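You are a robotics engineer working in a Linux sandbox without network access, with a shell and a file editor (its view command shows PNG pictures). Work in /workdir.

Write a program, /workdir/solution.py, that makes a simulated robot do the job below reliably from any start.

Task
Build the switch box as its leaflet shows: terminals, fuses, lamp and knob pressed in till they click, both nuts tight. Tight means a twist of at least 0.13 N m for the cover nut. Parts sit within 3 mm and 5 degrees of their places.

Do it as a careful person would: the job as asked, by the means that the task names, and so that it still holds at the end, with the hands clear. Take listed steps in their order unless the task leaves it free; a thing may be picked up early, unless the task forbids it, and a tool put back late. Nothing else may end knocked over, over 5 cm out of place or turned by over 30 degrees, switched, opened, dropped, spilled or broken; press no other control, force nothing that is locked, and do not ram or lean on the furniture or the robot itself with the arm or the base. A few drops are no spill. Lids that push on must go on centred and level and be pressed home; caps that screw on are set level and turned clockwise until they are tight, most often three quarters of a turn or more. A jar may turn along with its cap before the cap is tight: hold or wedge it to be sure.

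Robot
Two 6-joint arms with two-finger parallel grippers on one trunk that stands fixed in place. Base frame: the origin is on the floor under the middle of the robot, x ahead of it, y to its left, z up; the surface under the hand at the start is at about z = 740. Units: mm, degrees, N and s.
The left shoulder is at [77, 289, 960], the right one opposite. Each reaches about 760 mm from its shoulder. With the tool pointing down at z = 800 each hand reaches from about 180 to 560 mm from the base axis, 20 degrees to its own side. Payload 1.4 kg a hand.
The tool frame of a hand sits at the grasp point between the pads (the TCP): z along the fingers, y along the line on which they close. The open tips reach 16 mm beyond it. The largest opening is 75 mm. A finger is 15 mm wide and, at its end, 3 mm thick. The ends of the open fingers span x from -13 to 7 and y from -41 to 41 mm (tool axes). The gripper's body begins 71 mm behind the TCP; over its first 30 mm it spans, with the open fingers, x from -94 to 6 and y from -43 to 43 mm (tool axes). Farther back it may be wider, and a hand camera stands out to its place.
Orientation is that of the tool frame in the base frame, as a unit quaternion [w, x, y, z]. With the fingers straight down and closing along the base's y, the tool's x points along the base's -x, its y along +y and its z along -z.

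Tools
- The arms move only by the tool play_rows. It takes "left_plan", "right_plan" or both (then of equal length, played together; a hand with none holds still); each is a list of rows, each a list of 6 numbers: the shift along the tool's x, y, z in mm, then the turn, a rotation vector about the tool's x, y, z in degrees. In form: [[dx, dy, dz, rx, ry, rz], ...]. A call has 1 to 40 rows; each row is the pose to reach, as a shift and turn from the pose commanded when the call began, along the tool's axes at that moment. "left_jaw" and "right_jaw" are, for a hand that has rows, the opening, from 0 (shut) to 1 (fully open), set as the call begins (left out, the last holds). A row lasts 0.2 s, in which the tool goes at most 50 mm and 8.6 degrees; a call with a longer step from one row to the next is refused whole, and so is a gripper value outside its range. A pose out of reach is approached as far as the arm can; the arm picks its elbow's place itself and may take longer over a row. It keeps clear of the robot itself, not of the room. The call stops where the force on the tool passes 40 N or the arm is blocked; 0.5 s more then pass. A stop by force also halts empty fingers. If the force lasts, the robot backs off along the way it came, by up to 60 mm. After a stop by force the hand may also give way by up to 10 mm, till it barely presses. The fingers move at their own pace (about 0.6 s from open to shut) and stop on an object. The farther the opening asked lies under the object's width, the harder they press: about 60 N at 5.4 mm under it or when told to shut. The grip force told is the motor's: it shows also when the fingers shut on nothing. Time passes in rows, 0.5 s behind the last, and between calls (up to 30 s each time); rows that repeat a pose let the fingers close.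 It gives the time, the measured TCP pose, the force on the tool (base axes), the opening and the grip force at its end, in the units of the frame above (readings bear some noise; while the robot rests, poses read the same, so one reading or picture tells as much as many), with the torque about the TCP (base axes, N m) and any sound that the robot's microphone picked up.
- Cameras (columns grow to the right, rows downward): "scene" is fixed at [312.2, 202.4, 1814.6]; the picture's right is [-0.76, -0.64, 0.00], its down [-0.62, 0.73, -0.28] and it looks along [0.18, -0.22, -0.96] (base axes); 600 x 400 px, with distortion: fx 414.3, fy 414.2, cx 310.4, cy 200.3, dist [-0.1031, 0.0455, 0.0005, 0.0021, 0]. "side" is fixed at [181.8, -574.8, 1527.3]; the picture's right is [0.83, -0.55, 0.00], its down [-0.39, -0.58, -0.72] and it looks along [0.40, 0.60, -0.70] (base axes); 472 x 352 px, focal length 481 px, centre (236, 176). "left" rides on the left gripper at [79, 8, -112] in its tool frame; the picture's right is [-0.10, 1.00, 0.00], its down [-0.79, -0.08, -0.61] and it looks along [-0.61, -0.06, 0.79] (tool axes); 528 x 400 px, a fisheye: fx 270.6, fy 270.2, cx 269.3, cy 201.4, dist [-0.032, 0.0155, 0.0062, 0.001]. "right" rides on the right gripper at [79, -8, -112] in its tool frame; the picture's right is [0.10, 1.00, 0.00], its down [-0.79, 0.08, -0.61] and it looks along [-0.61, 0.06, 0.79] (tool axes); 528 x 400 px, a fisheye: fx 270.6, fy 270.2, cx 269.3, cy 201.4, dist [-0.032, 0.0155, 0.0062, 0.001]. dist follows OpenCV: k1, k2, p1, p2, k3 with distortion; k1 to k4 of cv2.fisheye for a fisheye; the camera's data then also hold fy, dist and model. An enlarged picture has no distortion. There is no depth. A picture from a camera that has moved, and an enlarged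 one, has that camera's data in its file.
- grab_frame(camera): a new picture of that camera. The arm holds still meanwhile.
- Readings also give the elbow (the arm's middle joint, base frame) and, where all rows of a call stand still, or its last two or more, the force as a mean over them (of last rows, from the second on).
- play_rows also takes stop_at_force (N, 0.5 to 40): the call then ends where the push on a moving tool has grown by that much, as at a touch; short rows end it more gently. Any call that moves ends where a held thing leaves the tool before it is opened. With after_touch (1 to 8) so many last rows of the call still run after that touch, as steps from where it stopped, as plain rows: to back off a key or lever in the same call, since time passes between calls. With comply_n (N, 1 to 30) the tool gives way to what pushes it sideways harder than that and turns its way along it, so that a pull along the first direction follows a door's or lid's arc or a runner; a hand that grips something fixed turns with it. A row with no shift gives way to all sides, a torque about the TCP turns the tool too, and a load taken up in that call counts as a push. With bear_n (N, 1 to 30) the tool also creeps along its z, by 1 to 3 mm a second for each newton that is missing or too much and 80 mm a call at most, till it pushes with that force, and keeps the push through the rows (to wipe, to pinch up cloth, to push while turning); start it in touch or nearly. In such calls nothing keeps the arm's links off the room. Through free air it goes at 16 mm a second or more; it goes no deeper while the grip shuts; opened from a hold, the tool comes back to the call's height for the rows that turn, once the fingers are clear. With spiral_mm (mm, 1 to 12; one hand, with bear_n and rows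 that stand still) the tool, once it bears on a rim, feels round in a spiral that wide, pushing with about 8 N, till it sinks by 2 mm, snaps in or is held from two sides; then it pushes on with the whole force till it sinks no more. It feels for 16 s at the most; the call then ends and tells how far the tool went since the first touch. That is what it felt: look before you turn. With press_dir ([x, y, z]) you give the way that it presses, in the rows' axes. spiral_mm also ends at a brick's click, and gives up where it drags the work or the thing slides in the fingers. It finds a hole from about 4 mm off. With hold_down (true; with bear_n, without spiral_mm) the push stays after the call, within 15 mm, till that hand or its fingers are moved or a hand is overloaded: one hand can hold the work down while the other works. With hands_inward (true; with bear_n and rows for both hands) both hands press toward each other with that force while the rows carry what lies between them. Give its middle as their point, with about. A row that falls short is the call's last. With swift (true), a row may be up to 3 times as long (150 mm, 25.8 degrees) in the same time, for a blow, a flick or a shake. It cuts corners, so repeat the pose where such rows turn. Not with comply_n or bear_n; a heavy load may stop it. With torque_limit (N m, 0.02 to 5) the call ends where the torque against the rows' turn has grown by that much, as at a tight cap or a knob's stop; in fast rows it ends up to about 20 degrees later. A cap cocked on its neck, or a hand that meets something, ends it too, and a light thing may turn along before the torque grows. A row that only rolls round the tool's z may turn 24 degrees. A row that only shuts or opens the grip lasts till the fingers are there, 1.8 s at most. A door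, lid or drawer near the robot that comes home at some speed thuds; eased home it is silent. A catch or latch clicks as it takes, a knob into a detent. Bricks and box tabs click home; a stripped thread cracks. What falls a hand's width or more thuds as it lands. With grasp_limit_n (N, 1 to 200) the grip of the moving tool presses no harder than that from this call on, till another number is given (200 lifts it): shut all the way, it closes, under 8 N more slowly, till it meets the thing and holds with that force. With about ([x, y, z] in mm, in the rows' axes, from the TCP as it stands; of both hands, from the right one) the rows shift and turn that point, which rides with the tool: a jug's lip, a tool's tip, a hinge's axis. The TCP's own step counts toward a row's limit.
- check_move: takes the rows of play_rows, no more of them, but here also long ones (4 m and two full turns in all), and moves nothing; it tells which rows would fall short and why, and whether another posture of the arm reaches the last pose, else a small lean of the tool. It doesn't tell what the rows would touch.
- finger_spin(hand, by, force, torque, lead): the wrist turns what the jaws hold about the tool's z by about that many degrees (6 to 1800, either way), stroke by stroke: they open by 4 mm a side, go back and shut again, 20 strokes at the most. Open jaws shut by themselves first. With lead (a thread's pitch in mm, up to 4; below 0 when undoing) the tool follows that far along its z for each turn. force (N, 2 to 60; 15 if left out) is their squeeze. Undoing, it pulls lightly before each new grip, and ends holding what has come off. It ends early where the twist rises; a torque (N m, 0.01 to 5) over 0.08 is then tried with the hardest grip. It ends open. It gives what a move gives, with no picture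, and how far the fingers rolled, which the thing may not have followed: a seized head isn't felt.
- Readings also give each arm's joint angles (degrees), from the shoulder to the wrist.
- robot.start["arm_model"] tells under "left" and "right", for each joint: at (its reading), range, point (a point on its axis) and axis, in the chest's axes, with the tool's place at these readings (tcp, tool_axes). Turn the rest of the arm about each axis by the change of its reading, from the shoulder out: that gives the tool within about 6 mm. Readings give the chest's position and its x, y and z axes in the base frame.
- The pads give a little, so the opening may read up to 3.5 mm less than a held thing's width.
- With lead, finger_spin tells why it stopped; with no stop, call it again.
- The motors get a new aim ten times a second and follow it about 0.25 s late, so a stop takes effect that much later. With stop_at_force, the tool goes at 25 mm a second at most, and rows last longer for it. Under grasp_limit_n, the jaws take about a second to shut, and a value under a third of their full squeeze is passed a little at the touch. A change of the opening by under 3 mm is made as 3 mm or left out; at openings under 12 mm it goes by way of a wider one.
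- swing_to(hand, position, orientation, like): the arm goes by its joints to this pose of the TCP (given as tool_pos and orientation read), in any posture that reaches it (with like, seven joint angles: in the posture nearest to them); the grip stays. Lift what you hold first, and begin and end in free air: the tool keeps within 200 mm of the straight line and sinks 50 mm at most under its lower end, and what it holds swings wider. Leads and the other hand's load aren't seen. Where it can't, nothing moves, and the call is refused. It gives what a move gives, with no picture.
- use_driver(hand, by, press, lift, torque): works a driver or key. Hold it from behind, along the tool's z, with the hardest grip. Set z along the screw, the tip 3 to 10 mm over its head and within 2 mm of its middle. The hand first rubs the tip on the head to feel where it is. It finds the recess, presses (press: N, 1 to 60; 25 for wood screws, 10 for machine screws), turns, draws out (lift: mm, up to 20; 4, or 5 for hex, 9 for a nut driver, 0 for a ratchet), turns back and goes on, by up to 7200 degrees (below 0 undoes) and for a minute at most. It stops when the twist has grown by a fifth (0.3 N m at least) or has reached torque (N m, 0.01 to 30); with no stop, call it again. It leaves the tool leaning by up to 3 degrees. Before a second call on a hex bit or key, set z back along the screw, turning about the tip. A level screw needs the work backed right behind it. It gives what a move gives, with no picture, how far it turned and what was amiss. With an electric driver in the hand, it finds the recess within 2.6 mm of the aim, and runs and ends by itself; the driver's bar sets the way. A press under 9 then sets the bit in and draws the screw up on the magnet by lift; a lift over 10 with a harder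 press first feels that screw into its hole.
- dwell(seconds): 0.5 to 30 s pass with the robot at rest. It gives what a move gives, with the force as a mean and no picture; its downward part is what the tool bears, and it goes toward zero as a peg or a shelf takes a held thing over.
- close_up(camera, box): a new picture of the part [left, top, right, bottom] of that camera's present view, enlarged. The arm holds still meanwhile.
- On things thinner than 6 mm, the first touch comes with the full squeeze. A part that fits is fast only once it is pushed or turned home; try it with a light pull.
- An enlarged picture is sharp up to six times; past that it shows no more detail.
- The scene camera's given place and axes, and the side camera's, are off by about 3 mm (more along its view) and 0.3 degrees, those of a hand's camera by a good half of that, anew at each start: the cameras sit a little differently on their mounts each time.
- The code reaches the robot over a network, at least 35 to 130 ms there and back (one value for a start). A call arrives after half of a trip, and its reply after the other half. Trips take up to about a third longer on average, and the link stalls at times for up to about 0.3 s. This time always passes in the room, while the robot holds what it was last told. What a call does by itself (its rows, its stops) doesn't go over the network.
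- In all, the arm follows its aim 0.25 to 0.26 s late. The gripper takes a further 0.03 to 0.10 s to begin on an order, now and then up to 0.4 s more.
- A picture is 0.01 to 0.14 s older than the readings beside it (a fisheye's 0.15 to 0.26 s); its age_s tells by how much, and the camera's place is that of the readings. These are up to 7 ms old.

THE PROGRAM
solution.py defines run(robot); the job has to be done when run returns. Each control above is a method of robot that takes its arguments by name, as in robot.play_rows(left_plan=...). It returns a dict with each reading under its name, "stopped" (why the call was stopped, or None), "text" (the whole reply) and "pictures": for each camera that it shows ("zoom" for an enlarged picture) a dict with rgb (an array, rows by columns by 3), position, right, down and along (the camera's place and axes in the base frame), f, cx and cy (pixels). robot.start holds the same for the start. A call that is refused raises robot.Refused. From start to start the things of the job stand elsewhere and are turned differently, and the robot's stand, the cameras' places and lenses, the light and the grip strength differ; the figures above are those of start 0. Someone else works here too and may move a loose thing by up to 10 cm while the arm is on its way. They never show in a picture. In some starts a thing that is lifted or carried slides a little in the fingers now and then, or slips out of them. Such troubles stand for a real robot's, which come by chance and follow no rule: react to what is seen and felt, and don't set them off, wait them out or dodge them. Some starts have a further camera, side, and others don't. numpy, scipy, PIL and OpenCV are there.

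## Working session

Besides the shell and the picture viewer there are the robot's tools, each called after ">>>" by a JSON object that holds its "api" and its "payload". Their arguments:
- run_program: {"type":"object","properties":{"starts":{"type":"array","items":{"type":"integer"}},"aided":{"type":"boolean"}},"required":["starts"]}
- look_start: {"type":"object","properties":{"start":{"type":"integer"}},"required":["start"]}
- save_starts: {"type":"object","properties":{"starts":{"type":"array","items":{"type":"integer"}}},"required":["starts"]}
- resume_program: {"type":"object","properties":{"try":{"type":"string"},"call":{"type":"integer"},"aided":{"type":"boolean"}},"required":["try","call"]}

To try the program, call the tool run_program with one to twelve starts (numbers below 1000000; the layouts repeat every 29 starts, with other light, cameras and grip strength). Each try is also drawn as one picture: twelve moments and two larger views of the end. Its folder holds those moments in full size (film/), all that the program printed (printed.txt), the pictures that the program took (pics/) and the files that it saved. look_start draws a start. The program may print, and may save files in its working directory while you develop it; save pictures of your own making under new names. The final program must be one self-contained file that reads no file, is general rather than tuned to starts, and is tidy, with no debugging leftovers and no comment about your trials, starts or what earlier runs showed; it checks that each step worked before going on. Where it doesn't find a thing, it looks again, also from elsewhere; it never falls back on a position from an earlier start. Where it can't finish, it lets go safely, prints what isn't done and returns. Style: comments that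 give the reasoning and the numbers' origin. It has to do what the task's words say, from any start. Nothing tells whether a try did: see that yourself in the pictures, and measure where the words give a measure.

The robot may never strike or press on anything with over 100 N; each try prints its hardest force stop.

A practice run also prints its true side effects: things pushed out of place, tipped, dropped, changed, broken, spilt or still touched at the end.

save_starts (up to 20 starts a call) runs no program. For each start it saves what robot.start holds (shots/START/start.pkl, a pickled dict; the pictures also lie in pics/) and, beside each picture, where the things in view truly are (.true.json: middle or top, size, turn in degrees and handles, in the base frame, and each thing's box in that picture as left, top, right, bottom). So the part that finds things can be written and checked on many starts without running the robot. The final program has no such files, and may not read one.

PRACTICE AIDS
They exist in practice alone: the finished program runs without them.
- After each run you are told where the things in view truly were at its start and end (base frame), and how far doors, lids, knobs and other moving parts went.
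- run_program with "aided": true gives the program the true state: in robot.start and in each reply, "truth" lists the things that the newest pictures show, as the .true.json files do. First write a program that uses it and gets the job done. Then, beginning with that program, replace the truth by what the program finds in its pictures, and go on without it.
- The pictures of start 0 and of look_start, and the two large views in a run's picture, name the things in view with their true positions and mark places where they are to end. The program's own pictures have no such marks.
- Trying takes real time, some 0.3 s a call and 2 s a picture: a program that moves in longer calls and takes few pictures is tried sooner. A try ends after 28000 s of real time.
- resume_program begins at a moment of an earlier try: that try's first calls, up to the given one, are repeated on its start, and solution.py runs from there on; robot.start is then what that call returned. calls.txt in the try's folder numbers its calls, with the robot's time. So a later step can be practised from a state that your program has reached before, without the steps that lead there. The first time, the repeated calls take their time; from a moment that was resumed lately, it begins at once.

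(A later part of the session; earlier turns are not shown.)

```bash
cd /workdir; cat lib/things.py
```

```text
from arm import *

# ----------------------------------------------------------------------------------------------------
# The parts and the bench
# ----------------------------------------------------------------------------------------------------

UPRIGHT, ON_SIDE, ON_END, UPSIDE_DOWN = (turn(v) for v in (0 * X, 90 * X, 90 * Y, 180 * X))
BOARD_TOP = 752.0       # the table's height, as the task gives it, and the board's thickness


class Kind:
    """A kind of part: its shape, the ways it lies, those it may be laid down in, and how it can be gripped.

    A grip is the line on which the fingers close, the point between them and the part's width there."""

    def __init__(self, name, shape, lies, rests, grips, likeness, weight=0.0):
        self.name, self.shape, self.weight = name, shape, weight
        self.lies, self.rests = ([shift(-Z * apply(T, shape.corners)[:, 2].min()) @ T for T in ways]
                                 for ways in (lies, rests))
        self.twins = np.array([turn(Z * 360 * k / likeness) for k in range(likeness)])     # turns that don't show
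        self.round = likeness > 2
        self.radius = norm(shape.corners).max()
        grasps = []
        for (line, point, width), lean, depth in itertools.product(grips, range(0, 360, 5), (1.5, 4, 7, 10)):
            for closing in (line, -line) if line[2] or likeness == 1 else (line,):
                along = rot(line * lean) @ (X if line[2] else -Z)
                G = frame(np.c_[np.cross(closing, along), closing, along], point + (depth - TIP) * along)
                if shape.distance(apply(G, SKIN + SKIN_OPENING * width)).min() > 0:
                    grasps.append((G, width, depth))
        self.grasps, self.widths, self.depths = (np.array(v) for v in zip(*grasps))

    def nearest_twin(self, T, like):
        """The pose that looks the same as T and is turned least from `like`."""
        if self.round:
            side = inv(T) @ like
            return T @ turn(Z * np.degrees(np.arctan2(side[1, 0] - side[0, 1], side[0, 0] + side[1, 1])))
        return min(T @ self.twins, key=lambda twin: norm(rvec(inv(like) @ twin)))


EVERY_WAY = (ON_SIDE, UPRIGHT, UPSIDE_DOWN, ON_END)
TERMINAL = Kind('terminal', terminal_shape(), EVERY_WAY, (UPRIGHT, ON_SIDE),
                [(X, 3 * Z, 40), (X, 8 * Z, 40), (Y, 4 * Z, 14), (Z, 3 * Z, 22)], 2)
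FUSE = Kind('fuse', fuse_shape(), (ON_SIDE, UPSIDE_DOWN, ON_END), (ON_SIDE, ON_END),
            [(X, 5 * Z, 42), (Y, 6 * Z, 18), (Z, 5 * Z, 18)], 2)
GROMMET = Kind('grommet', grommet_shape(), (UPRIGHT, ON_SIDE, UPSIDE_DOWN, ON_END), (UPRIGHT, ON_SIDE),
               [(Y, 4 * Z, 13), (X, 0 * Z, 28), (Z, 0 * Z, 25)], 2)
NUT = Kind('nut', nut_shape(), (UPRIGHT, UPSIDE_DOWN, ON_SIDE), (UPRIGHT, UPSIDE_DOWN, ON_SIDE),
           [(X, 2.5 * Z, 21.4)], 24)
KNOB = Kind('knob', knob_shape(), (UPRIGHT, UPSIDE_DOWN, ON_SIDE), (UPRIGHT, UPSIDE_DOWN, ON_SIDE),
            [(X, 0 * Z, 27.4)], 24)
LAMP = Kind('lamp', lamp_shape(), (UPRIGHT, ON_SIDE), (UPRIGHT,), [(X, 10 * Z, 17.5)], 24)
COVER = Kind('cover', cover_shape(), (UPRIGHT,), (), [(Y, np.array([10, 0, 15.0]), 60)], 1, 2.1)


class Part:
    def __init__(self, name, kind, T=None):
        self.name, self.kind, self.T = name, kind, T
        self.seated = False


class Seat:
    """Where a part belongs, in the box's frame. It first touches `entry` mm higher, and is pressed with `forces`."""

    def __init__(self, name, p, entry, forces, within=(0.6, 2.0, 1.2, 1.2), gap=3.5, free=False):
        self.name, self.p, self.entry, self.forces, self.within = name, np.array(p), entry, forces, within
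        self.gap, self.free = gap, free


class Bench:
    """Where everything is."""

    def __init__(self, box, parts):
        self.box, self.parts = box, parts
        self.cover = next(part for part in parts if part.kind is COVER)

    def at(self, x, y, z):
        return self.box @ shift((x, y, z))

    def landmarks(self, seat=None):
        """The shapes that tell where a seat is, with their play in mm. The cover has some on its studs."""
        if not self.cover.seated:
            return [(BOX, self.box, 0.15)]
        if seat and seat.name == 'lamp':
            return [(COVER.shape, self.cover.T, 0.15)]
        return [(COVER.shape, self.cover.T, 0.5), (BOX, self.box, 0.15)]

    def solids(self, but=None):
        """The fixed things and the loose ones, as shapes with their poses."""
        others = [part for part in self.parts if part is not but and part.T is not None]
        fixed = [(shape, self.box) for shape in (BOX, FIXTURES, SURROUNDINGS)]
        fixed += [(part.kind.shape, part.T) for part in others if part.seated or part.kind is COVER]
        return fixed, [(part.kind.shape, part.T) for part in others if not (part.seated or part.kind is COVER)]

    def clearance(self, points, but=None, doubt=0.0):
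        """How far points, each in `doubt` by so many mm, keep from the ground, fixed things and loose ones."""
        doubt = doubt + np.zeros(len(points))
        gaps = []
        for group in ([(GROUND, self.box)], *self.solids(but)):
            gap = 25.0
            for shape, T in group:
                local = (points - T[:3, 3]) @ T[:3, :3]
                near = ((local > shape.low - gap) & (local < shape.high + gap)).all(axis=1)
                if near.any():
                    gap = min(gap, (shape.distance(local[near]) - doubt[near]).min())
            gaps.append(gap)
        return gaps

    def gripper_clearance(self, T, openings, but=None):
        """The same for the gripper at T. A degree's error in its lean puts its far ends in doubt."""
        points = np.vstack([apply(T, SKIN + SKIN_OPENING * opening) for opening in openings])
        low = points[:, 2] < self.box[2, 3] + 110
        return self.clearance(points[low], but, np.tile(0.017 * norm(SKIN - TIP * Z), len(openings))[low])

    def free_spots(self, part, count=12):
        """Places on the board with room to lay a part down, well apart; roomy ones near the robot come first."""
        ring = np.array([(0, 0, 10), *[rot(Z * a) @ (r, 0, 10) for a in range(0, 360, 30) for r in (12, 25)]])
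        grid = np.array(list(itertools.product(range(-130, 120, 20), range(-290, 291, 20), [0])))
        points = apply(self.box, (grid[:, None] + ring).reshape(-1, 3))
        room = np.full(len(points), 40.0)
        for shape, T in sum(self.solids(part), []):
            local = apply(inv(T), points)
            near = ((local > shape.low - 40) & (local < shape.high + 40)).all(axis=1)
            room[near] = np.minimum(room[near], shape.distance(local[near]))
        room = room.reshape(len(grid), -1).min(axis=1)
        worth, spots = np.where(room > 10, 100 + room - 0.15 * grid[:, 0], 0), []
        while len(spots) < count and worth.max() > 0:
            spots.append(grid[worth.argmax()])
            worth[norm(grid - spots[-1]) < 65] = 0
        return [self.at(*spot) for spot in spots]

    def free_nests(self, part):
        nests = [self.at(x, y, NEST_TOP + 4) for x, y in NESTS] if part.kind is FUSE else []
        return [T for T in nests if self.clearance(apply(T, FUSE.shape.skin), part)[2] > 5]


# ----------------------------------------------------------------------------------------------------
# Planning: which hand takes a part how, and where it is laid down to be taken anew
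# ----------------------------------------------------------------------------------------------------

LIFT = 55.0             # takes a part's foot from the box's floor over its rim
PICK_ROOM, RELEASE_ROOM = (14.0, 7.0), 5.0      # how much wider than a part the fingers come, and leave


class Move:
    """A part is taken at `start` and put at `end`, with the tool at `grasp` in the part's frame."""

    def __init__(self, arm, kind, index, start, end, room, last, nested):
        self.arm, self.start, self.end, self.room, self.last, self.nested = arm, start, end, room, last, nested
        self.index, self.grasp, self.width = index, kind.grasps[index], kind.widths[index]


def shortfall(value, enough, least):
    """A cost that grows from 0 where a value is `enough` to 1 at its `least`, and bars anything below."""
    return np.where(value < least, np.inf, np.clip((enough - value) / (enough - least), 0, 1) ** 2)


class Planner:
    """Finds the cheapest chain of moves that takes a part to its seat.

    A move costs 1, and more with little room for the joints or the gripper. Reach is worked out for every
    place and grasp at once; collisions, which take longer, only for the places that a best chain uses."""

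    def __init__(self, bench, arms, part):
        self.bench, self.arms, self.part, self.kind = bench, arms, part, part.kind
        self.lows = {}

    def reach_costs(self, P, floor):
        """Costs by arm, twin and grasp of holding the part at P, with nothing in the way but a level floor."""
        kind = self.kind
        T = (P @ kind.twins)[:, None] @ kind.grasps
        key = (P[2] - [0, 0, 0, floor]).round(2).tobytes()
        if key not in self.lows:
            up = T[..., 2, :3]
            self.lows[key] = (up @ SKIN_HULL.T).min(axis=-1) + T[..., 2, 3] - floor - np.abs(up[..., 1]) * kind.widths / 2
        open_to = (self.lows[key] > 0) & (T[..., 2, 2] < -0.35)
        costs = np.full((len(self.arms), *open_to.shape), np.inf, np.float32)
        for cost, arm in zip(costs, self.arms):
            room = np.minimum(*(joint_room(arm.joints(shift(Z * z) @ T[open_to])) for z in (0, LIFT)))
            cost[open_to] = 0.8 * shortfall(room, 9, 1.5) + 0.1 * (1 + T[open_to][:, 2, 2])
        return costs

    def crowd_cost(self, T, width, rooms):
        """The cost of the gripper's nearness to other things, with the best of these openings."""
        options = []
        for k, room in enumerate(rooms):
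            ground, fixed, loose = self.bench.gripper_clearance(T, [min(width + room, FULL_OPENING), width], self.part)
            options.append((0.3 * shortfall(ground, 3, 0.3) + shortfall(fixed, 5, 0.3)
                            + 1.5 * shortfall(loose, 4, -2) + 0.3 * k, room))
            if options[0][0] < 0.3:
                break
        return min(options)

    def add_crowding(self, P, costs, rooms, wanted):
        """Adds the collisions' costs for each wanted grasp's best twin; bars the other grasps' twins."""
        for g in np.flatnonzero(wanted & np.isfinite(costs).any(axis=(0, 1))):
            best = np.full(len(self.arms), np.inf)
            for t in np.argsort(costs[:, :, g].min(axis=0)):
                if (costs[:, t, g] < best - 0.03).any():
                    T = P @ self.kind.twins[t] @ self.kind.grasps[g]
                    costs[:, t, g] += self.crowd_cost(T, self.kind.widths[g], rooms)[0]
                    best = np.minimum(best, costs[:, t, g])
                else:
                    costs[:, t, g] = np.inf

    def stops(self):
        """The poses in which the part can be laid down on the way, each with a toll for how shaky it is."""
        yaws = [turn(Z * a) for a in range(0, 360, 30)]
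        stops = [(T, 0.2) for T in self.bench.free_nests(self.part)]
        for spot, rest in itertools.product(self.bench.free_spots(self.part), self.kind.rests):
            level = abs(rest[2, 2]) > 0.9
            stops += [(spot @ yaw @ rest, 0.1 if rest[2, 3] < 15 else 0.6)
                      for yaw in (yaws if not level else yaws[:1] if self.kind.round else yaws[:6])]
        return stops

    def plan(self, seat, final_costs, avoid=()):
        """The chain of moves to the seat, or None. `final_costs` rates the grasps for seating the part."""
        kind, top = self.kind, self.bench.box[2, 3]
        places, tolls, rooms = [self.part.T, seat], [np.inf, np.inf], [PICK_ROOM, (RELEASE_ROOM,)]
        costs = [self.reach_costs(self.part.T, top - BOARD), self.reach_costs(seat, top) + final_costs]
        for arm, index in avoid:
            like = (norm(kind.grasps[:, :3, 2] - kind.grasps[index, :3, 2]) < 0.2) & (kind.widths == kind.widths[index])
            costs[0][self.arms.index(arm), :, like] += 1.5
        checked = np.zeros((2, len(kind.grasps)), bool)
        cost, chain = self.search(places, tolls, rooms, costs, checked)
        if cost > 2.3:          # two moves cost at least that
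            for T, toll in self.stops():
                places.append(T), tolls.append(toll), rooms.append(PICK_ROOM[:1]), costs.append(self.reach_costs(T, top))
            checked = np.pad(checked, ((0, len(places) - 2), (0, 0)))
            cost, chain = self.search(places, tolls, rooms, costs, checked)
        return chain and [self.move(places, costs, rooms, *link) for link in chain]

    def search(self, places, tolls, rooms, costs, checked):
        """The cheapest chain whose collisions have all been looked into, and its cost."""
        grasps = self.kind.grasps
        table = np.array([c.min(axis=1).ravel() for c in costs])
        fee = np.tile(1 + 0.25 * shortfall(self.kind.depths, 9, 0), len(self.arms))
        while True:
            cost, chain = self.cheapest(table, fee, np.array(tolls))
            fresh = [(p, h % len(grasps)) for a, h, b in chain or () for p in (a, b) if not checked[p, h % len(grasps)]]
            if not fresh:
                return cost, chain
            for p, g in fresh:
                wanted = ~checked[p] & (norm(grasps[:, :3, 2] - grasps[g, :3, 2]) < 0.2)
                self.add_crowding(places[p], costs[p], rooms[p], wanted)
                checked[p] |= wanted
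                table[p] = costs[p].min(axis=1).ravel()

    @staticmethod
    def cheapest(table, fee, tolls):
        """Links (place, hold, place) from place 0 to place 1, given each place's cost for each hold."""
        holds, stages, best = table[0] + fee, [], (np.inf, None)
        for length in range(1, 6):
            ends = holds + table[1]
            if ends.min() < best[0]:
                chain, hold, place = [], ends.argmin(), 1
                for came_from, brought_by in reversed(stages):
                    chain.insert(0, (came_from[hold], hold, place))
                    place = came_from[hold]
                    hold = brought_by[place]
                best = ends.min(), [(0, hold, place)] + chain
            if best[0] < length + 1.1:
                break
            laid = table + holds.astype(np.float32)
            taken = table + (laid.min(axis=1) + tolls).astype(np.float32)[:, None]
            stages.append((taken.argmin(axis=0), laid.argmin(axis=1)))
            holds = taken.min(axis=0) + fee
        return best

    def move(self, places, costs, rooms, a, hold, b):
        side, g = divmod(hold, len(self.kind.grasps))
        start, end = (places[p] @ self.kind.twins[costs[p][side, :, g].argmin()] for p in (a, b))
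        cost, room = self.crowd_cost(start @ self.kind.grasps[g], self.kind.widths[g], rooms[a])
        move = Move(self.arms[side], self.kind, g, start, end, room, b == 1,
                    b > 1 and self.kind is FUSE and end[2, 2] > 0.9)
        move.costs = (costs[a][side, :, g].min(), costs[b][side, :, g].min())
        return move


def strokes(arm, seat, grasps):
    """For each grasp of a nut on its stud, the longest clockwise stroke that the arm can follow: start, degrees."""
    yaws = np.arange(180, -180, -6)
    T = (seat @ np.array([turn(Z * yaw) for yaw in yaws]))[:, None] @ grasps
    follows = joint_room(arm.joints(T)) > 4
    run, longest, last = np.zeros((3, len(grasps)))
    for k in range(2 * len(yaws)):
        run = (run + 1) * follows[k % len(yaws)]
        last, longest = np.where(run > longest, k, last), np.maximum(run, longest)
    return 180 - 6 * (last - longest + 1), 6 * (longest - 1)
```

```bash
cd /workdir; cat lib/hands.py lib/tracing.py lib/devtools.py
```

```text
from things import *

# ----------------------------------------------------------------------------------------------------
# What the hands do
# ----------------------------------------------------------------------------------------------------

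PARKED = np.array([35, 0, 100, 80, 0, 0.0])     # the left arm's joints beside the board, out of the cameras' way
PADS = (TIP - 5) * Z                            # about where the pads hold a part


class Mishap(Exception):
    """A step did not go as meant; the bench has to be looked at anew."""


def pointing(p, yaw=0.0, lean=0.0):
    """A tool pose: fingers down, then leaning away from the robot and turned about the vertical."""
    return frame(rot(Z * yaw) @ rot(-Y * lean) @ DOWN, p)


def spread_in(T, deviations):
    """The covariance, in a part's frame, of a twist with these deviations in the frame T (given in the part's)."""
    return adjoint(T) @ np.diag(np.square(deviations)) @ adjoint(T).T


class Hand:
    """An arm at the bench, and the part that it holds."""

    def __init__(self, arm, bench):
        self.arm, self.bench = arm, bench
        self.part, self.grip, self.width = None, None, 0      # the part, its pose in the tool's frame, its width

    # Going about

    def clearance(self, T, opening):
        gaps = self.bench.gripper_clearance(T, [opening], self.part)
        if self.part:
            gaps += self.bench.clearance(apply(T @ self.grip, self.part.kind.shape.skin), self.part)
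        return min(gaps)

    def travel(self, q, opening=None):
        """Goes to the joints q through free air, the shoulder raising the arm on the way as far as is needed."""
        arm = self.arm
        if not arm.aim_known:
            arm.swing(arm.q)
        wide = max(arm.opening, opening or 0)
        enough = min(20, *(self.clearance(arm.tool(end), wide) - 1 for end in (arm.q, q)))
        for bump in (0, 3, 6, 10, 15, 22, 30):
            n = int(max((np.abs(q - arm.q) / [3.5, 3.5, 3.5, 5, 5, 6]).max(), bump / 1.5)) + 2
            share = (1 - np.cos(np.pi * np.arange(1, n + 1) / n)) / 2
            path = arm.q + np.outer(share, q - arm.q) - np.outer(np.sin(np.pi * share) ** 0.6 * bump, np.eye(6)[1])
            path[-1] = q
            if all(self.clearance(arm.tool(step), wide) > enough for step in path):
                break
        arm.follow(path, opening)

    def park(self):
        q = PARKED * [SIDE[self.arm.hand], 1, 1, 1, 1, 1]
        if np.abs(self.arm.q - q).max() > 8:
            self.travel(q)

    # Looking

    def look(self, points, but=None, margin=0):
        """A picture of these points in which the hand's load and all things but one count as screens."""
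        view = self.arm.look(points, margin)
        view.screens += [(part.kind.shape, part.T, 1.0) for part in self.bench.parts
                         if part is not but and part is not self.part and part.T is not None
                         and view.inside(view.project(part.T[:3, 3]), -150 - 10 * part.kind.radius)]
        if self.part and self.part is not but:
            view.screens.append((self.part.kind.shape, self.arm.tool() @ self.grip, 2.5))
        return view

    def sight(self, spot, landmarks=None):
        """Learns where the tool truly is from the landmarks (shape, pose, play) that show round a spot."""
        arm = self.arm
        landmarks = landmarks or self.bench.landmarks()
        eye = arm.camera()[:3, 3]
        points = np.vstack([apply(T, shape.points) for shape, T, _ in landmarks])
        # A cover in the hand hides all but the box's near wall, so that has to show from end to end.
        for cone in (48, 60) if self.part is self.bench.cover else (28, 40):
            view = self.look(np.vstack([points[angle(points - eye, spot - eye) < cone], spot]), margin=50)
            screens, found = view.screens, False
            for shape, T, play in landmarks:
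                view.screens = [screen for screen in screens if screen[0] is not shape]
                found |= arm.learn(view, shape, T, play=play)
            if found:
                return view
        raise Mishap('the %s hand does not find the box' % arm.hand)

    def calibrate(self):
        """Learns the arm's errors from its own fingers and from views of the box in very different postures."""
        arm, middle = self.arm, apply(self.bench.box, 30 * Z)
        poses = []
        for yaw, lean, far in itertools.product(range(-120, 121, 20), range(-10, 51, 10), (230, 280)):
            T = pointing((0, 0, 0), yaw, lean)
            T = shift(middle - apply(T @ arm.mount, unit((0, -0.3, 1)) * far)) @ T
            if joint_room(ik(arm.hand, T)) > 4 and T[2, 3] > middle[2] + 85 and T[0, 3] < middle[0] + 40:
                poses.append(T)
        joints = ik(arm.hand, np.array(poses))
        apart, found = 1000 - np.abs(joints[:, 3:] - [40, 0, 0]).sum(axis=1), 0
        for _ in range(9):
            k = apart.argmax()
            apart = np.minimum(apart, norm((joints - joints[k]) * [2, 2, 1, 1, 1.5, 0.5]))
            self.travel(arm.joints(poses[k]), FULL_OPENING)
            if not found:
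                view = arm.look(apply(arm.tool(), [(0, y, z) for y in (-55, 55) for z in (-15, 20)]))
                view.screens = []
                arm.learn(view, gripper_shape(arm.opening), np.eye(4), on_hand=True)
            view = self.look(apply(self.bench.box, BOX.corners), margin=0 if found else 150)
            found += arm.learn(view, BOX, self.bench.box)
            if found == 5:
                return True
        return found > 1

    def refit(self, part, T, deviations=(5, 5, 1.5, 0.7, 0.7, 6)):
        """Fits a part that should lie near T to a new picture."""
        shape = part.kind.shape
        view = self.look(apply(T, shape.corners), part, 30)
        view.screens += [(BOX, self.bench.box, 0.5), (FIXTURES, self.bench.box, 0.3)]
        spread = spread_in(frame(T[:3, :3].T), deviations)
        starts = [T] + (search(view, shape, T, 60, (-8, 0, 8), 3) if deviations[0] > 2 else [])
        fit = max((Fit([view], shape, start, spread, prior=T) for start in starts), key=lambda f: f.found)
        trace('refit', part.name, fit.count, fit.found, fit.strain, fit.T[:3, 3], (fit.T - T)[:3, 3], rvec(fit.T @ inv(T)), view=view, items=[(shape, fit.T)])
        return fit

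    def check_grip(self):
        """Measures how the part sits in the fingers. The pads square it; it can shift only in their plane."""
        arm, shape = self.arm, self.part.kind.shape
        if abs(arm.opening + 1 - self.width) > 3:
            raise Mishap('the %s is not in the fingers' % self.part.name)
        T = arm.tool() @ self.grip
        view = self.look(apply(T, shape.corners), self.part, 30)
        view.screens[1:] = []
        spread = spread_in(inv(self.grip) @ shift(PADS), (2.5, 0.5, 2.5, 1, 5, 1))
        fits = [Fit([view], shape, start, spread, prior=T) for start in [T] + search(view, shape, T, 30, (0,), 2)]
        fit = max(fits, key=lambda f: f.found - 0.005 * f.strain)
        trace('grip', self.part.name, arm.opening, fit.count, fit.found, fit.strain, untwist(shift(-PADS) @ inv(arm.tool()) @ fit.T @ inv(self.grip) @ shift(PADS)), view=view, items=[(shape, fit.T)])
        self.grip = inv(arm.tool()) @ fit.T

    # Taking and leaving

    def pick(self, part, move):
        arm = self.arm
        self.travel(arm.joints(shift(Z * LIFT) @ move.start @ move.grasp), move.width + move.room)
        fit = self.refit(part, move.start)
        T = part.kind.nearest_twin(fit.T, move.start) @ move.grasp
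        above = shift(Z * (apply(fit.T, part.kind.shape.corners)[:, 2].max() - apply(T, TIP * Z)[2] + 7)) @ T
        arm.go(above)
        arm.settle(above, TIP * Z, (1.5, 4, 2, 2), 3)
        arm.go(T, 25)
        arm.settle(T, TIP * Z, (1.8, 1.3, 2.5, 2.5), 2)
        trace('at grasp', arm.miss(T, TIP * Z))
        # The pads centre and square the part; what the tool misses in their plane stays.
        off = untwist(shift(-PADS) @ inv(arm.tool()) @ T @ shift(PADS)) * [1, 0, 1, 0, 1, 0]
        self.grip = shift(PADS) @ twist(off) @ shift(-PADS) @ inv(move.grasp)
        arm.jaws(0)
        trace('shut', arm.opening, arm.squeeze)
        self.part, self.width, part.T = part, move.width, None
        arm.load = part.kind.weight, self.grip[:3, 3]
        arm.go(shift(Z * LIFT) @ T, 50)
        self.check_grip()

    def relax(self):
        self.arm.ramp(self.arm.slack_aim(), int(np.abs(self.arm.aim - self.arm.q).max() / 5) + 1)

    def release(self, room):
        """Takes the strain off the arm, opens the fingers and draws them straight up."""
        arm = self.arm
        arm.load = 0, None
        self.relax()
        arm.jaws(self.width + room)
        self.part.T, self.part = arm.tool() @ self.grip, None
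        arm.go(shift(Z * LIFT) @ arm.tool(), 50)

    def lay(self, move):
        """Lays the part down to take it anew."""
        arm, part = self.arm, self.part
        T = move.end @ inv(self.grip)
        foot = apply(inv(T), move.end[:3, 3] - Z * 10)
        self.travel(arm.joints(shift(Z * LIFT) @ T))
        self.check_grip()
        T = move.end @ inv(self.grip)
        if move.nested:
            self.sight(move.end[:3, 3], [(FIXTURES, self.bench.box, 0.7)])
        above = arm.raised(T, foot, 5) if not move.nested else shift(Z * 14) @ T
        arm.go(above)
        arm.settle(above, foot, (1.2, 2, 2, 2) if move.nested else (5, 2.5, 2, 5), 3)
        if move.nested:
            arm.go(shift(-Z * 2) @ T, 20)
        else:
            arm.play(arm.lowering(2.5 - arm.miss(T, foot)[2], foot))
        trace('laid', arm.miss(T, foot), arm.force)
        self.release(PICK_ROOM[0])
        part.T = move.end

    # Seating

    def land(self, seat, end, aside):
        """Lines the part up over its seat and lowers it to the first touch. Returns the tool's pose when it is home."""
        arm = self.arm
        for _ in range(3):
            self.sight(end[:3, 3], self.bench.landmarks(seat))
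            foot = apply(self.grip, (0, 0, self.part.kind.shape.low[2]))
            above = arm.raised(shift(Z * seat.entry + aside) @ end @ inv(self.grip), foot, seat.gap)
            if norm(arm.miss(above, foot)[:3]) < 6:
                break
            arm.go(above)
        self.check_grip()
        home = shift(aside) @ end @ inv(self.grip)
        above = arm.raised(shift(Z * seat.entry) @ home, foot, seat.gap)
        arm.settle(above, foot, seat.within, 6)
        arm.play(arm.lowering(seat.gap + 5 - arm.miss(above, foot)[2], foot))
        trace('landed', arm.miss(home, foot), arm.force)
        return end @ inv(self.grip), foot

    def seat(self, seat, end):
        """Puts the part on its seat and presses it home."""
        arm = self.arm
        self.travel(arm.joints(shift(Z * LIFT) @ end @ inv(self.grip)))
        for aside in [(0, 0, 0), (-0.7, 0, 0), (0.7, 0, 0), (0, 0, 0), (-1.4, 0, 0), (1.4, 0, 0)]:
            home, foot = self.land(seat, end, aside)
            arm.sounds.clear()
            for force in (3, *seat.forces):
                arm.ramp(arm.pressing(shift(Z * (seat.entry - 5) * (force == 3)) @ home, foot, force), 3)
                height = FLEX * force - arm.miss(home, foot)[2]
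                trace('press', force, height, arm.miss(home, foot), arm.force, arm.sounds)
                if arm.sounds or height > seat.entry - 1.8 and (force > 3 or seat.free):
                    break
            if arm.sounds or height < 2.5:
                return True
            self.relax()
            arm.go(arm.raised(shift(Z * seat.entry) @ home, foot, seat.gap), 25)
        return False
"""Development only: lines with trace(...) are stripped from the final program."""
import numpy as np,os,time,pickle
np.set_printoptions(precision=2,suppress=True,linewidth=250)
S=dict(n=0,on=False,robot=None,t0=time.time(),pics=True)
def fmt(a):
    if isinstance(a,(float,np.floating)): return f'{a:.2f}'
    return str(a)
def trace(*a,view=None,items=()):
    if not S['on']: return
    tag=''
    if view is not None and S['pics']:
        from devtools import draw,Image
        S['n']+=1;tag=f" #{S['n']}";os.makedirs('dbg',exist_ok=True)
        Image.fromarray(draw(view,items,1.5,1.4)).save(f"dbg/{S['n']:03d}.jpg",quality=88)
        import things
        names={id(getattr(things,k)):k for k in('BOX','FIXTURES')};names.update({id(k.shape):k.name for k in vars(things).values() if type(k).__name__=='Kind'})
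        def nm(sh): return names.get(id(sh),'gripper')
        with open(f"dbg/{S['n']:03d}.pkl",'wb') as f: pickle.dump(dict(what=a[0],call=S['robot'].calls if S['robot'] else 0,rgb=view.rgb,f=view.f,centre=view.centre,T=view.T,items=[(nm(i[0]),i[1]) for i in items],screens=[(nm(sh),T,g,sh.high[1] if nm(sh)!='gripper' else 2*(abs(sh.hulls[0][0,1])-.4)) for sh,T,g in view.screens]),f)
    r=S['robot']
    with open('trace.txt','a') as f: print(f"[{r.calls if r else ''} {time.time()-S['t0']:.0f}s]",*map(fmt,a),tag,file=f)
class Counting:
    def __init__(s,robot): s.r=robot;s.start=robot.start;s.Refused=robot.Refused;s.calls=0;s.time=0;s.truth=robot.start.get('truth');S['robot']=s;S['on']=True
    def __getattr__(s,n):
        f=getattr(s.r,n)
        def g(**k):
            r=f(**k);s.calls+=1;s.last=r
            if r.get('truth'): s.truth=r['truth']
            s.time=r.get('time_s',getattr(s,'time',0))
            return r
        return g

def checkpoint(obj,tag=''):
    """Saves the program's state, so that resume_program can go on from this call."""
    r=S['robot']
    if not S['on'] or r is None: return
    os.makedirs('ckpt',exist_ok=True)
    class P(pickle.Pickler):
        def persistent_id(s,o):
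            if o is r: return 'robot'
            if type(o).__name__=='Kind': return 'kind:'+o.name
            if isinstance(o,dict) and 'pictures' in o and 'text' in o: return 'reply'
    with open(f'ckpt/{r.calls:04d}.pkl','wb') as f: P(f).dump((obj,S['n']))
    trace('CKPT',r.calls,tag,'t=',getattr(r,'time',0))
def restore(robot,name,call):
    import things
    r=Counting(robot);r.calls=call
    class U(pickle.Unpickler):
        def persistent_load(s,i):
            if i=='robot': return r
            if i=='reply': return robot.start
            return getattr(things,i[5:].upper())
    obj,S['n']=U(open(f'/workdir/runs/{name}/ckpt/{call:04d}.pkl','rb')).load()
    return obj
import sys,json,glob,pickle,time
from things import *
from PIL import Image
np.set_printoptions(precision=2,suppress=True,linewidth=200)
KINDS={'cover panel':COVER,'cable grommet':GROMMET,'cover nut':NUT,'fuse carrier':FUSE,'pilot lamp':LAMP,'fluted knob':KNOB,'grey terminal':TERMINAL,'blue terminal':TERMINAL,'green terminal':TERMINAL}
def truth_of(i):
    th={}
    for f in glob.glob(f'/workdir/shots/{i%29}/pics/*.true.json'):
        for t in json.load(open(f))['things']: th[(t['name'],tuple(t['centre']))]=t
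    return list(th.values())
def truth_bench(th):
    c=[t for t in th if t['name']=='switch box'][0]['centre'];B=shift([c[0],c[1],752]);parts=[]
    for t in th:
        if t['name'] in KINDS:
            k=KINDS[t['name']];T=shift(t['centre'])@turn(Z*(t['yaw']+90))@turn(X*t['tilt'])
            if k is COVER: T=shift([t['centre'][0],t['centre'][1],767])
            parts.append(Part(t['name'],k,T))
    return Bench(B,parts)
class FakeRobot:
    def __init__(s,i): s.start=pickle.load(open(f'/workdir/shots/{i}/start.pkl','rb'))
def draw(view,items,scale=1,gain=1.0):
    im=np.clip(cv2.resize(view.rgb,None,fx=scale,fy=scale,interpolation=cv2.INTER_CUBIC)*gain,0,255).astype(np.uint8)
    for it in items:
        sh,T=it[:2];col=it[2] if len(it)>2 else (255,0,255)
        p,t=view.visible(sh,T)
        for u,v in (view.project(apply(T,p))+.5)*scale-.5:
            cv2.circle(im,(int(u*16),int(v*16)),10,col,-1,cv2.LINE_AA,4)
    return im
def sheet(ims,cols,name='/workdir/tmp/m.png'):
    h=max(i.shape[0] for i in ims);w=max(i.shape[1] for i in ims)
    W=np.zeros((h*((len(ims)+cols-1)//cols),w*cols,3),np.uint8)
    for i,m in enumerate(ims): W[(i//cols)*h:(i//cols)*h+m.shape[0],(i%cols)*w:(i%cols)*w+m.shape[1]]=m
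    Image.fromarray(W).save(name)
def describe(m,B):
    def tl(T):
        T=T@m.grasp;return f"{'CD' if T[2,0]<0 else 'BD'}{angle(T[:3,2],-Z):.0f}"
    e=inv(B)@m.end
    return f"{m.arm.hand[0]} w{m.width:.0f} d{0 if not hasattr(m,'depth') else m.depth} {tl(m.start)}>{tl(m.end)} ({m.costs[0]:.1f},{m.costs[1]:.1f})"+('' if m.last else f"@{e[0,3]:.0f},{e[1,3]:.0f},{e[2,3]:.0f}")

def load_dbg(f):
    import things
    d=pickle.load(open(f,'rb'))
    def sh(n,w=0): return gripper_shape(round(w)) if n=='gripper' else getattr(things,n) if n.isupper() else getattr(things,n.upper()).shape
    v=View(dict(rgb=d['rgb'],f=d['f'],cx=d['centre'][0]+.5,cy=d['centre'][1]+.5),d['T'],[(sh(n,w),T,g) for n,T,g,w in d['screens']])
    return d['what'],v,d['items']
```

```bash
cd /workdir; cat exp/e8.py exp/e9.py; cat tmp/bundle.py tmp/dbg.py tmp/lay.py; ls runs runs/016_start5 runs/016_start5/ckpt
```

```text
import sys;sys.path.insert(0,'/workdir/lib')
from devtools import *
from hands import *
from tracing import *
def setup(robot):
    robot=Counting(robot);b=truth_bench(robot.start['truth'] if isinstance(robot.start['truth'],list) else robot.start['truth']['things'])
    H={h:Hand(Arm(robot,h),b) for h in SIDE}
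    for h in H.values(): h.arm.swing(PARKED*[SIDE[h.arm.hand],1,1,1,1,1])
    return b,H
def final(k): return 0.5*(1+k.grasps[:,2,2])+np.where(np.abs(k.grasps[:,2,1])>.5,np.inf,0)
def bring(H,b,p,seat,fc=None):
    while True:
        pl=Planner(b,[h.arm for h in H.values()],p).plan(b.at(*seat.p),final(p.kind) if fc is None else fc);m=pl[0];h=H[m.arm.hand]
        for x in pl: x.depth=p.kind.depths[x.index]
        trace('PLAN',p.name,[describe(x,b.box) for x in pl])
        for o in H.values():
            if o is not h: o.park()
        h.pick(p,m)
        if m.last: return h,m
        h.lay(m)
def fit_in(H,b,p,seat):
    h,m=bring(H,b,p,seat);checkpoint((b,H,h,m),'held '+p.name)
    ok=h.seat(seat,m.end)
    h.release(RELEASE_ROOM+1);p.T=m.end
    h.sight(m.end[:3,3]);f=h.refit(p,m.end,(1,1,3,1,1,1));p.T=f.T;p.seated=True
    trace('SEATED',ok,p.name,untwist(inv(b.box)@f.T));checkpoint((b,H),'seated '+p.name)
def run(robot):
    b,H=setup(robot)
    for h in H.values(): trace('cal',h.calibrate(),h.arm.x);h.park()
    checkpoint((b,H),'calibrated')
    def of(n): return sorted([p for p in b.parts if p.name.startswith(n)],key=lambda p:p.T[1,3])
    for p,m in zip(of('cable'),(-1,1)): fit_in(H,b,p,Seat('g',(NOTCH_X,m*90,29.5),25,(6,14)))
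    fit_in(H,b,b.cover,Seat('c',(0,0,45),16,(4,10),(0.6,2,0.8,0.35)))
    fit_in(H,b,of('fluted')[0],Seat('k',(*SHAFT,54),9,(8,16,24,30)))
    fit_in(H,b,of('pilot')[0],Seat('l',(*LAMP_HOLE,45.2),16,(8,16,24,30)))
import sys;sys.path.insert(0,'/workdir/lib')
from devtools import *
from hands import *
from tracing import *
exec(open('/workdir/exp/e8.py').read().split('def run')[0])
def fit_in(H,b,p,seat):
    h,m=bring(H,b,p,seat);checkpoint((b,H,h,m),'held '+p.name)
    ok=h.seat(seat,m.end)
    h.release(RELEASE_ROOM+1);p.T=m.end;p.seated=True
    h.sight(m.end[:3,3],b.landmarks(seat));f=h.refit(p,m.end,(1,1,3,1,1,1))
    trace('SEATED',ok,p.name,untwist(inv(b.box)@f.T));checkpoint((b,H),'seated '+p.name)
def nut(H,b,p,y):
    seat=Seat('nut',(0,y,52.4),13,(),free=True);S=b.at(*seat.p);k=NUT
    fc=np.array([shortfall(strokes(h.arm,S,k.grasps)[1],200,60) for h in H.values()])[:,None]+final(k)
    h,m=bring(H,b,p,seat,fc);a=h.arm
    st,deg=strokes(a,S,m.grasp[None]);end=S@turn(Z*st[0]);trace('stroke',st,deg)
    checkpoint((b,H,h,m,seat,end,deg[0]),'held nut')
    h.travel(a.joints(shift(Z*LIFT)@end@inv(h.grip)))
    home,foot=h.land(seat,end,(0,0,0))
    a.ramp(a.pressing(shift(Z*8)@home,foot,3),3);trace('pushed',a.miss(home,foot),a.force,a.sounds)
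    checkpoint((b,H,h,m,seat,end,deg[0]),'nut on stud')
    h.sight(end[:3,3]);h.check_grip();trace('nut at',untwist(inv(b.box)@a.tool()@h.grip))
def run(robot):
    b,H=restore(robot,'014_start5',32)
    for h in H.values(): h.arm.load=(0,None)
    def of(n): return sorted([p for p in b.parts if p.name.startswith(n)],key=lambda p:p.T[1,3])
    for p,m in zip(of('cable'),(-1,1)): fit_in(H,b,p,Seat('g',(NOTCH_X,m*90,29.3),21,(6,),(0.45,2,1.2,1.5),7,True))
    fit_in(H,b,b.cover,Seat('c',(0,0,45),16,(4,),(0.6,2,0.8,0.35),4.5,True))
    fit_in(H,b,of('fluted')[0],Seat('knob',(*SHAFT,54),9,(8,16,24,30)))
    fit_in(H,b,of('pilot')[0],Seat('lamp',(*LAMP_HOLE,45.2),16,(8,16,24,30)))
    nut(H,b,of('cover n')[1],76)
import sys;sys.path.insert(0,'/workdir/lib')
from devtools import *
from types import SimpleNamespace as NS
def loadpic(f):
    p=json.load(open(f[:-3]+'json'));p['rgb']=np.array(Image.open(f).convert('RGB'));return p
def loadview(f):
    p=loadpic(f);return View(p,camera_frame(p))
def bundle(build,par,groups,free,blurs=(4,3,2,1.5,1.2,1.2),sig=2.):
    p0=dict(par);par=dict(par)
    for blur in blurs:
      for it in range(2):
        sh=build(NS(**par));n=len(free);N=n+6*len(groups);H=np.zeros((N,N));b=np.zeros(N);fs=[]
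        shs=[build(NS(**dict(par,**{k:par[k]+1e-3}))) for k in free]
        for g,(views,T) in enumerate(groups):
            for v in views:
                p,t=v.visible(sh,T)
                if len(p)<4: continue
                eye=apply(inv(T),v.T[:3,3]);E=sh.edges(eye)[0];keep=cKDTree(E).query(p)[1]
                miss,w,S=v.misses(p,t,T,blur)
                J=np.zeros((len(p),N));J[:,n+6*g:n+6*g+6]=S
                for i,s2 in enumerate(shs):
                    e=s2.edges(eye)[0]
                    if len(e)==len(E): J[:,i]=((e[keep]-p)/1e-3*S[:,:3]).sum(1)
                H+=(J*w[:,None]).T@J/blur**2;b+=(J*w[:,None]).T@miss/blur**2;fs.append(w.mean())
        H[range(n),range(n)]+=1/sig**2;b[:n]+=np.array([p0[k]-par[k] for k in free])/sig**2
        H[range(n,N),range(n,N)]+=1e-2
        d=np.linalg.solve(H,b)
        for i,k in enumerate(free): par[k]+=d[i]
        for g in range(len(groups)): groups[g][1]=groups[g][1]@twist(d[n+6*g:n+6*g+6])
    sd=np.sqrt(np.diag(np.linalg.inv(H)))
    print(' '.join(f'{k}={par[k]:.2f}({sd[i]:.2f})' for i,k in enumerate(free)),'found',np.round(fs,2))
    return par
def pnp(view,obj,uv):
    K=np.array([[view.f,0,view.centre[0]],[0,view.f,view.centre[1]],[0,0,1]])
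    ok,r,t=cv2.solvePnP(np.array(obj,float),np.array(uv,float),K,None,flags=cv2.SOLVEPNP_SQPNP)
    return view.T@frame(cv2.Rodrigues(r)[0],t.ravel())
import sys,glob
from PIL import Image
run=glob.glob(f'/workdir/runs/{sys.argv[1]}*')[0];ids=sys.argv[2:];c=min(len(ids),3 if len(ids)<7 else 4);S=560 if c<4 else 480
W=Image.new('RGB',(S*c,S*((len(ids)+c-1)//c)))
for i,n in enumerate(ids):
    im=Image.open(f'{run}/dbg/{int(n):03d}.jpg');im.thumbnail((S,S));W.paste(im,((i%c)*S,(i//c)*S))
W.save('/workdir/tmp/m.png')
import json,glob,pickle,sys
ab={'assembly board':'B','switch box':'box','cover panel':'cov','cable grommet':'gr','cover nut':'nut','fuse carrier':'fu','pilot lamp':'lamp','fluted knob':'knob','grey terminal':'gy','blue terminal':'bl','green terminal':'gn'}
for i in map(int,sys.argv[1:]):
    th={}
    for f in glob.glob(f'shots/{i}/pics/*.true.json'):
        for t in json.load(open(f))['things']:
            if t['name'] in ab: th[(t['name'],tuple(t['centre']))]=t
    s=pickle.load(open(f'shots/{i}/start.pkl','rb'))
    print(i,len(s['pictures']),' '.join(f"{ab.get(k[0],k[0])}({t['centre'][0]:.0f},{t['centre'][1]:.0f},{t['centre'][2]:.0f};{t.get('yaw')}/{t.get('tilt')})".replace('.0','') for k,t in sorted(th.items()) if k[0] not in('assembly board','cover panel')))
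runs:
003_start4
004_start12
005_start4
006_start4
007_start4
008_start1
008_start15
008_start8
009_start4
010_start1
010_start4
011_start4
012_start5
013_start5
014_start5
015_start5
016_start5

runs/016_start5:
calls.txt
ckpt
dbg
film
film.png
pics
printed.txt
solution.py
trace.txt

runs/016_start5/ckpt:
0041.pkl
0089.pkl
0099.pkl
0121.pkl
0130.pkl
0148.pkl
0158.pkl
0174.pkl
0182.pkl
0199.pkl
0210.pkl
0227.pkl
```

```bash
cd /workdir; cat runs/016_start5/printed.txt | tail -40; ls start0/pics runs/003_start4/pics runs/004_start12 runs/005_start4/pics | head -80
```

```text
runs/003_start4/pics:
000_left.json
000_left.png
000_right.json
000_right.png
000_scene.json
000_scene.png
000_side.json
000_side.png
001_zoom.json
001_zoom.png
002_zoom.json
002_zoom.png
003_zoom.json
003_zoom.png
004_zoom.json
004_zoom.png
005_zoom.json
005_zoom.png
006_zoom.json
006_zoom.png
007_zoom.json
007_zoom.png
008_zoom.json
008_zoom.png
009_zoom.json
009_zoom.png
010_zoom.json
010_zoom.png

runs/004_start12:
pics

runs/005_start4/pics:
000_left.json
000_left.png
000_right.json
000_right.png
000_scene.json
000_scene.png
000_side.json
000_side.png
074_right.json
074_right.png
075_zoom.json
075_zoom.png

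start0/pics:
000_left.json
000_left.png
000_right.json
000_right.png
000_scene.json
000_scene.png
000_side.json
000_side.png
```

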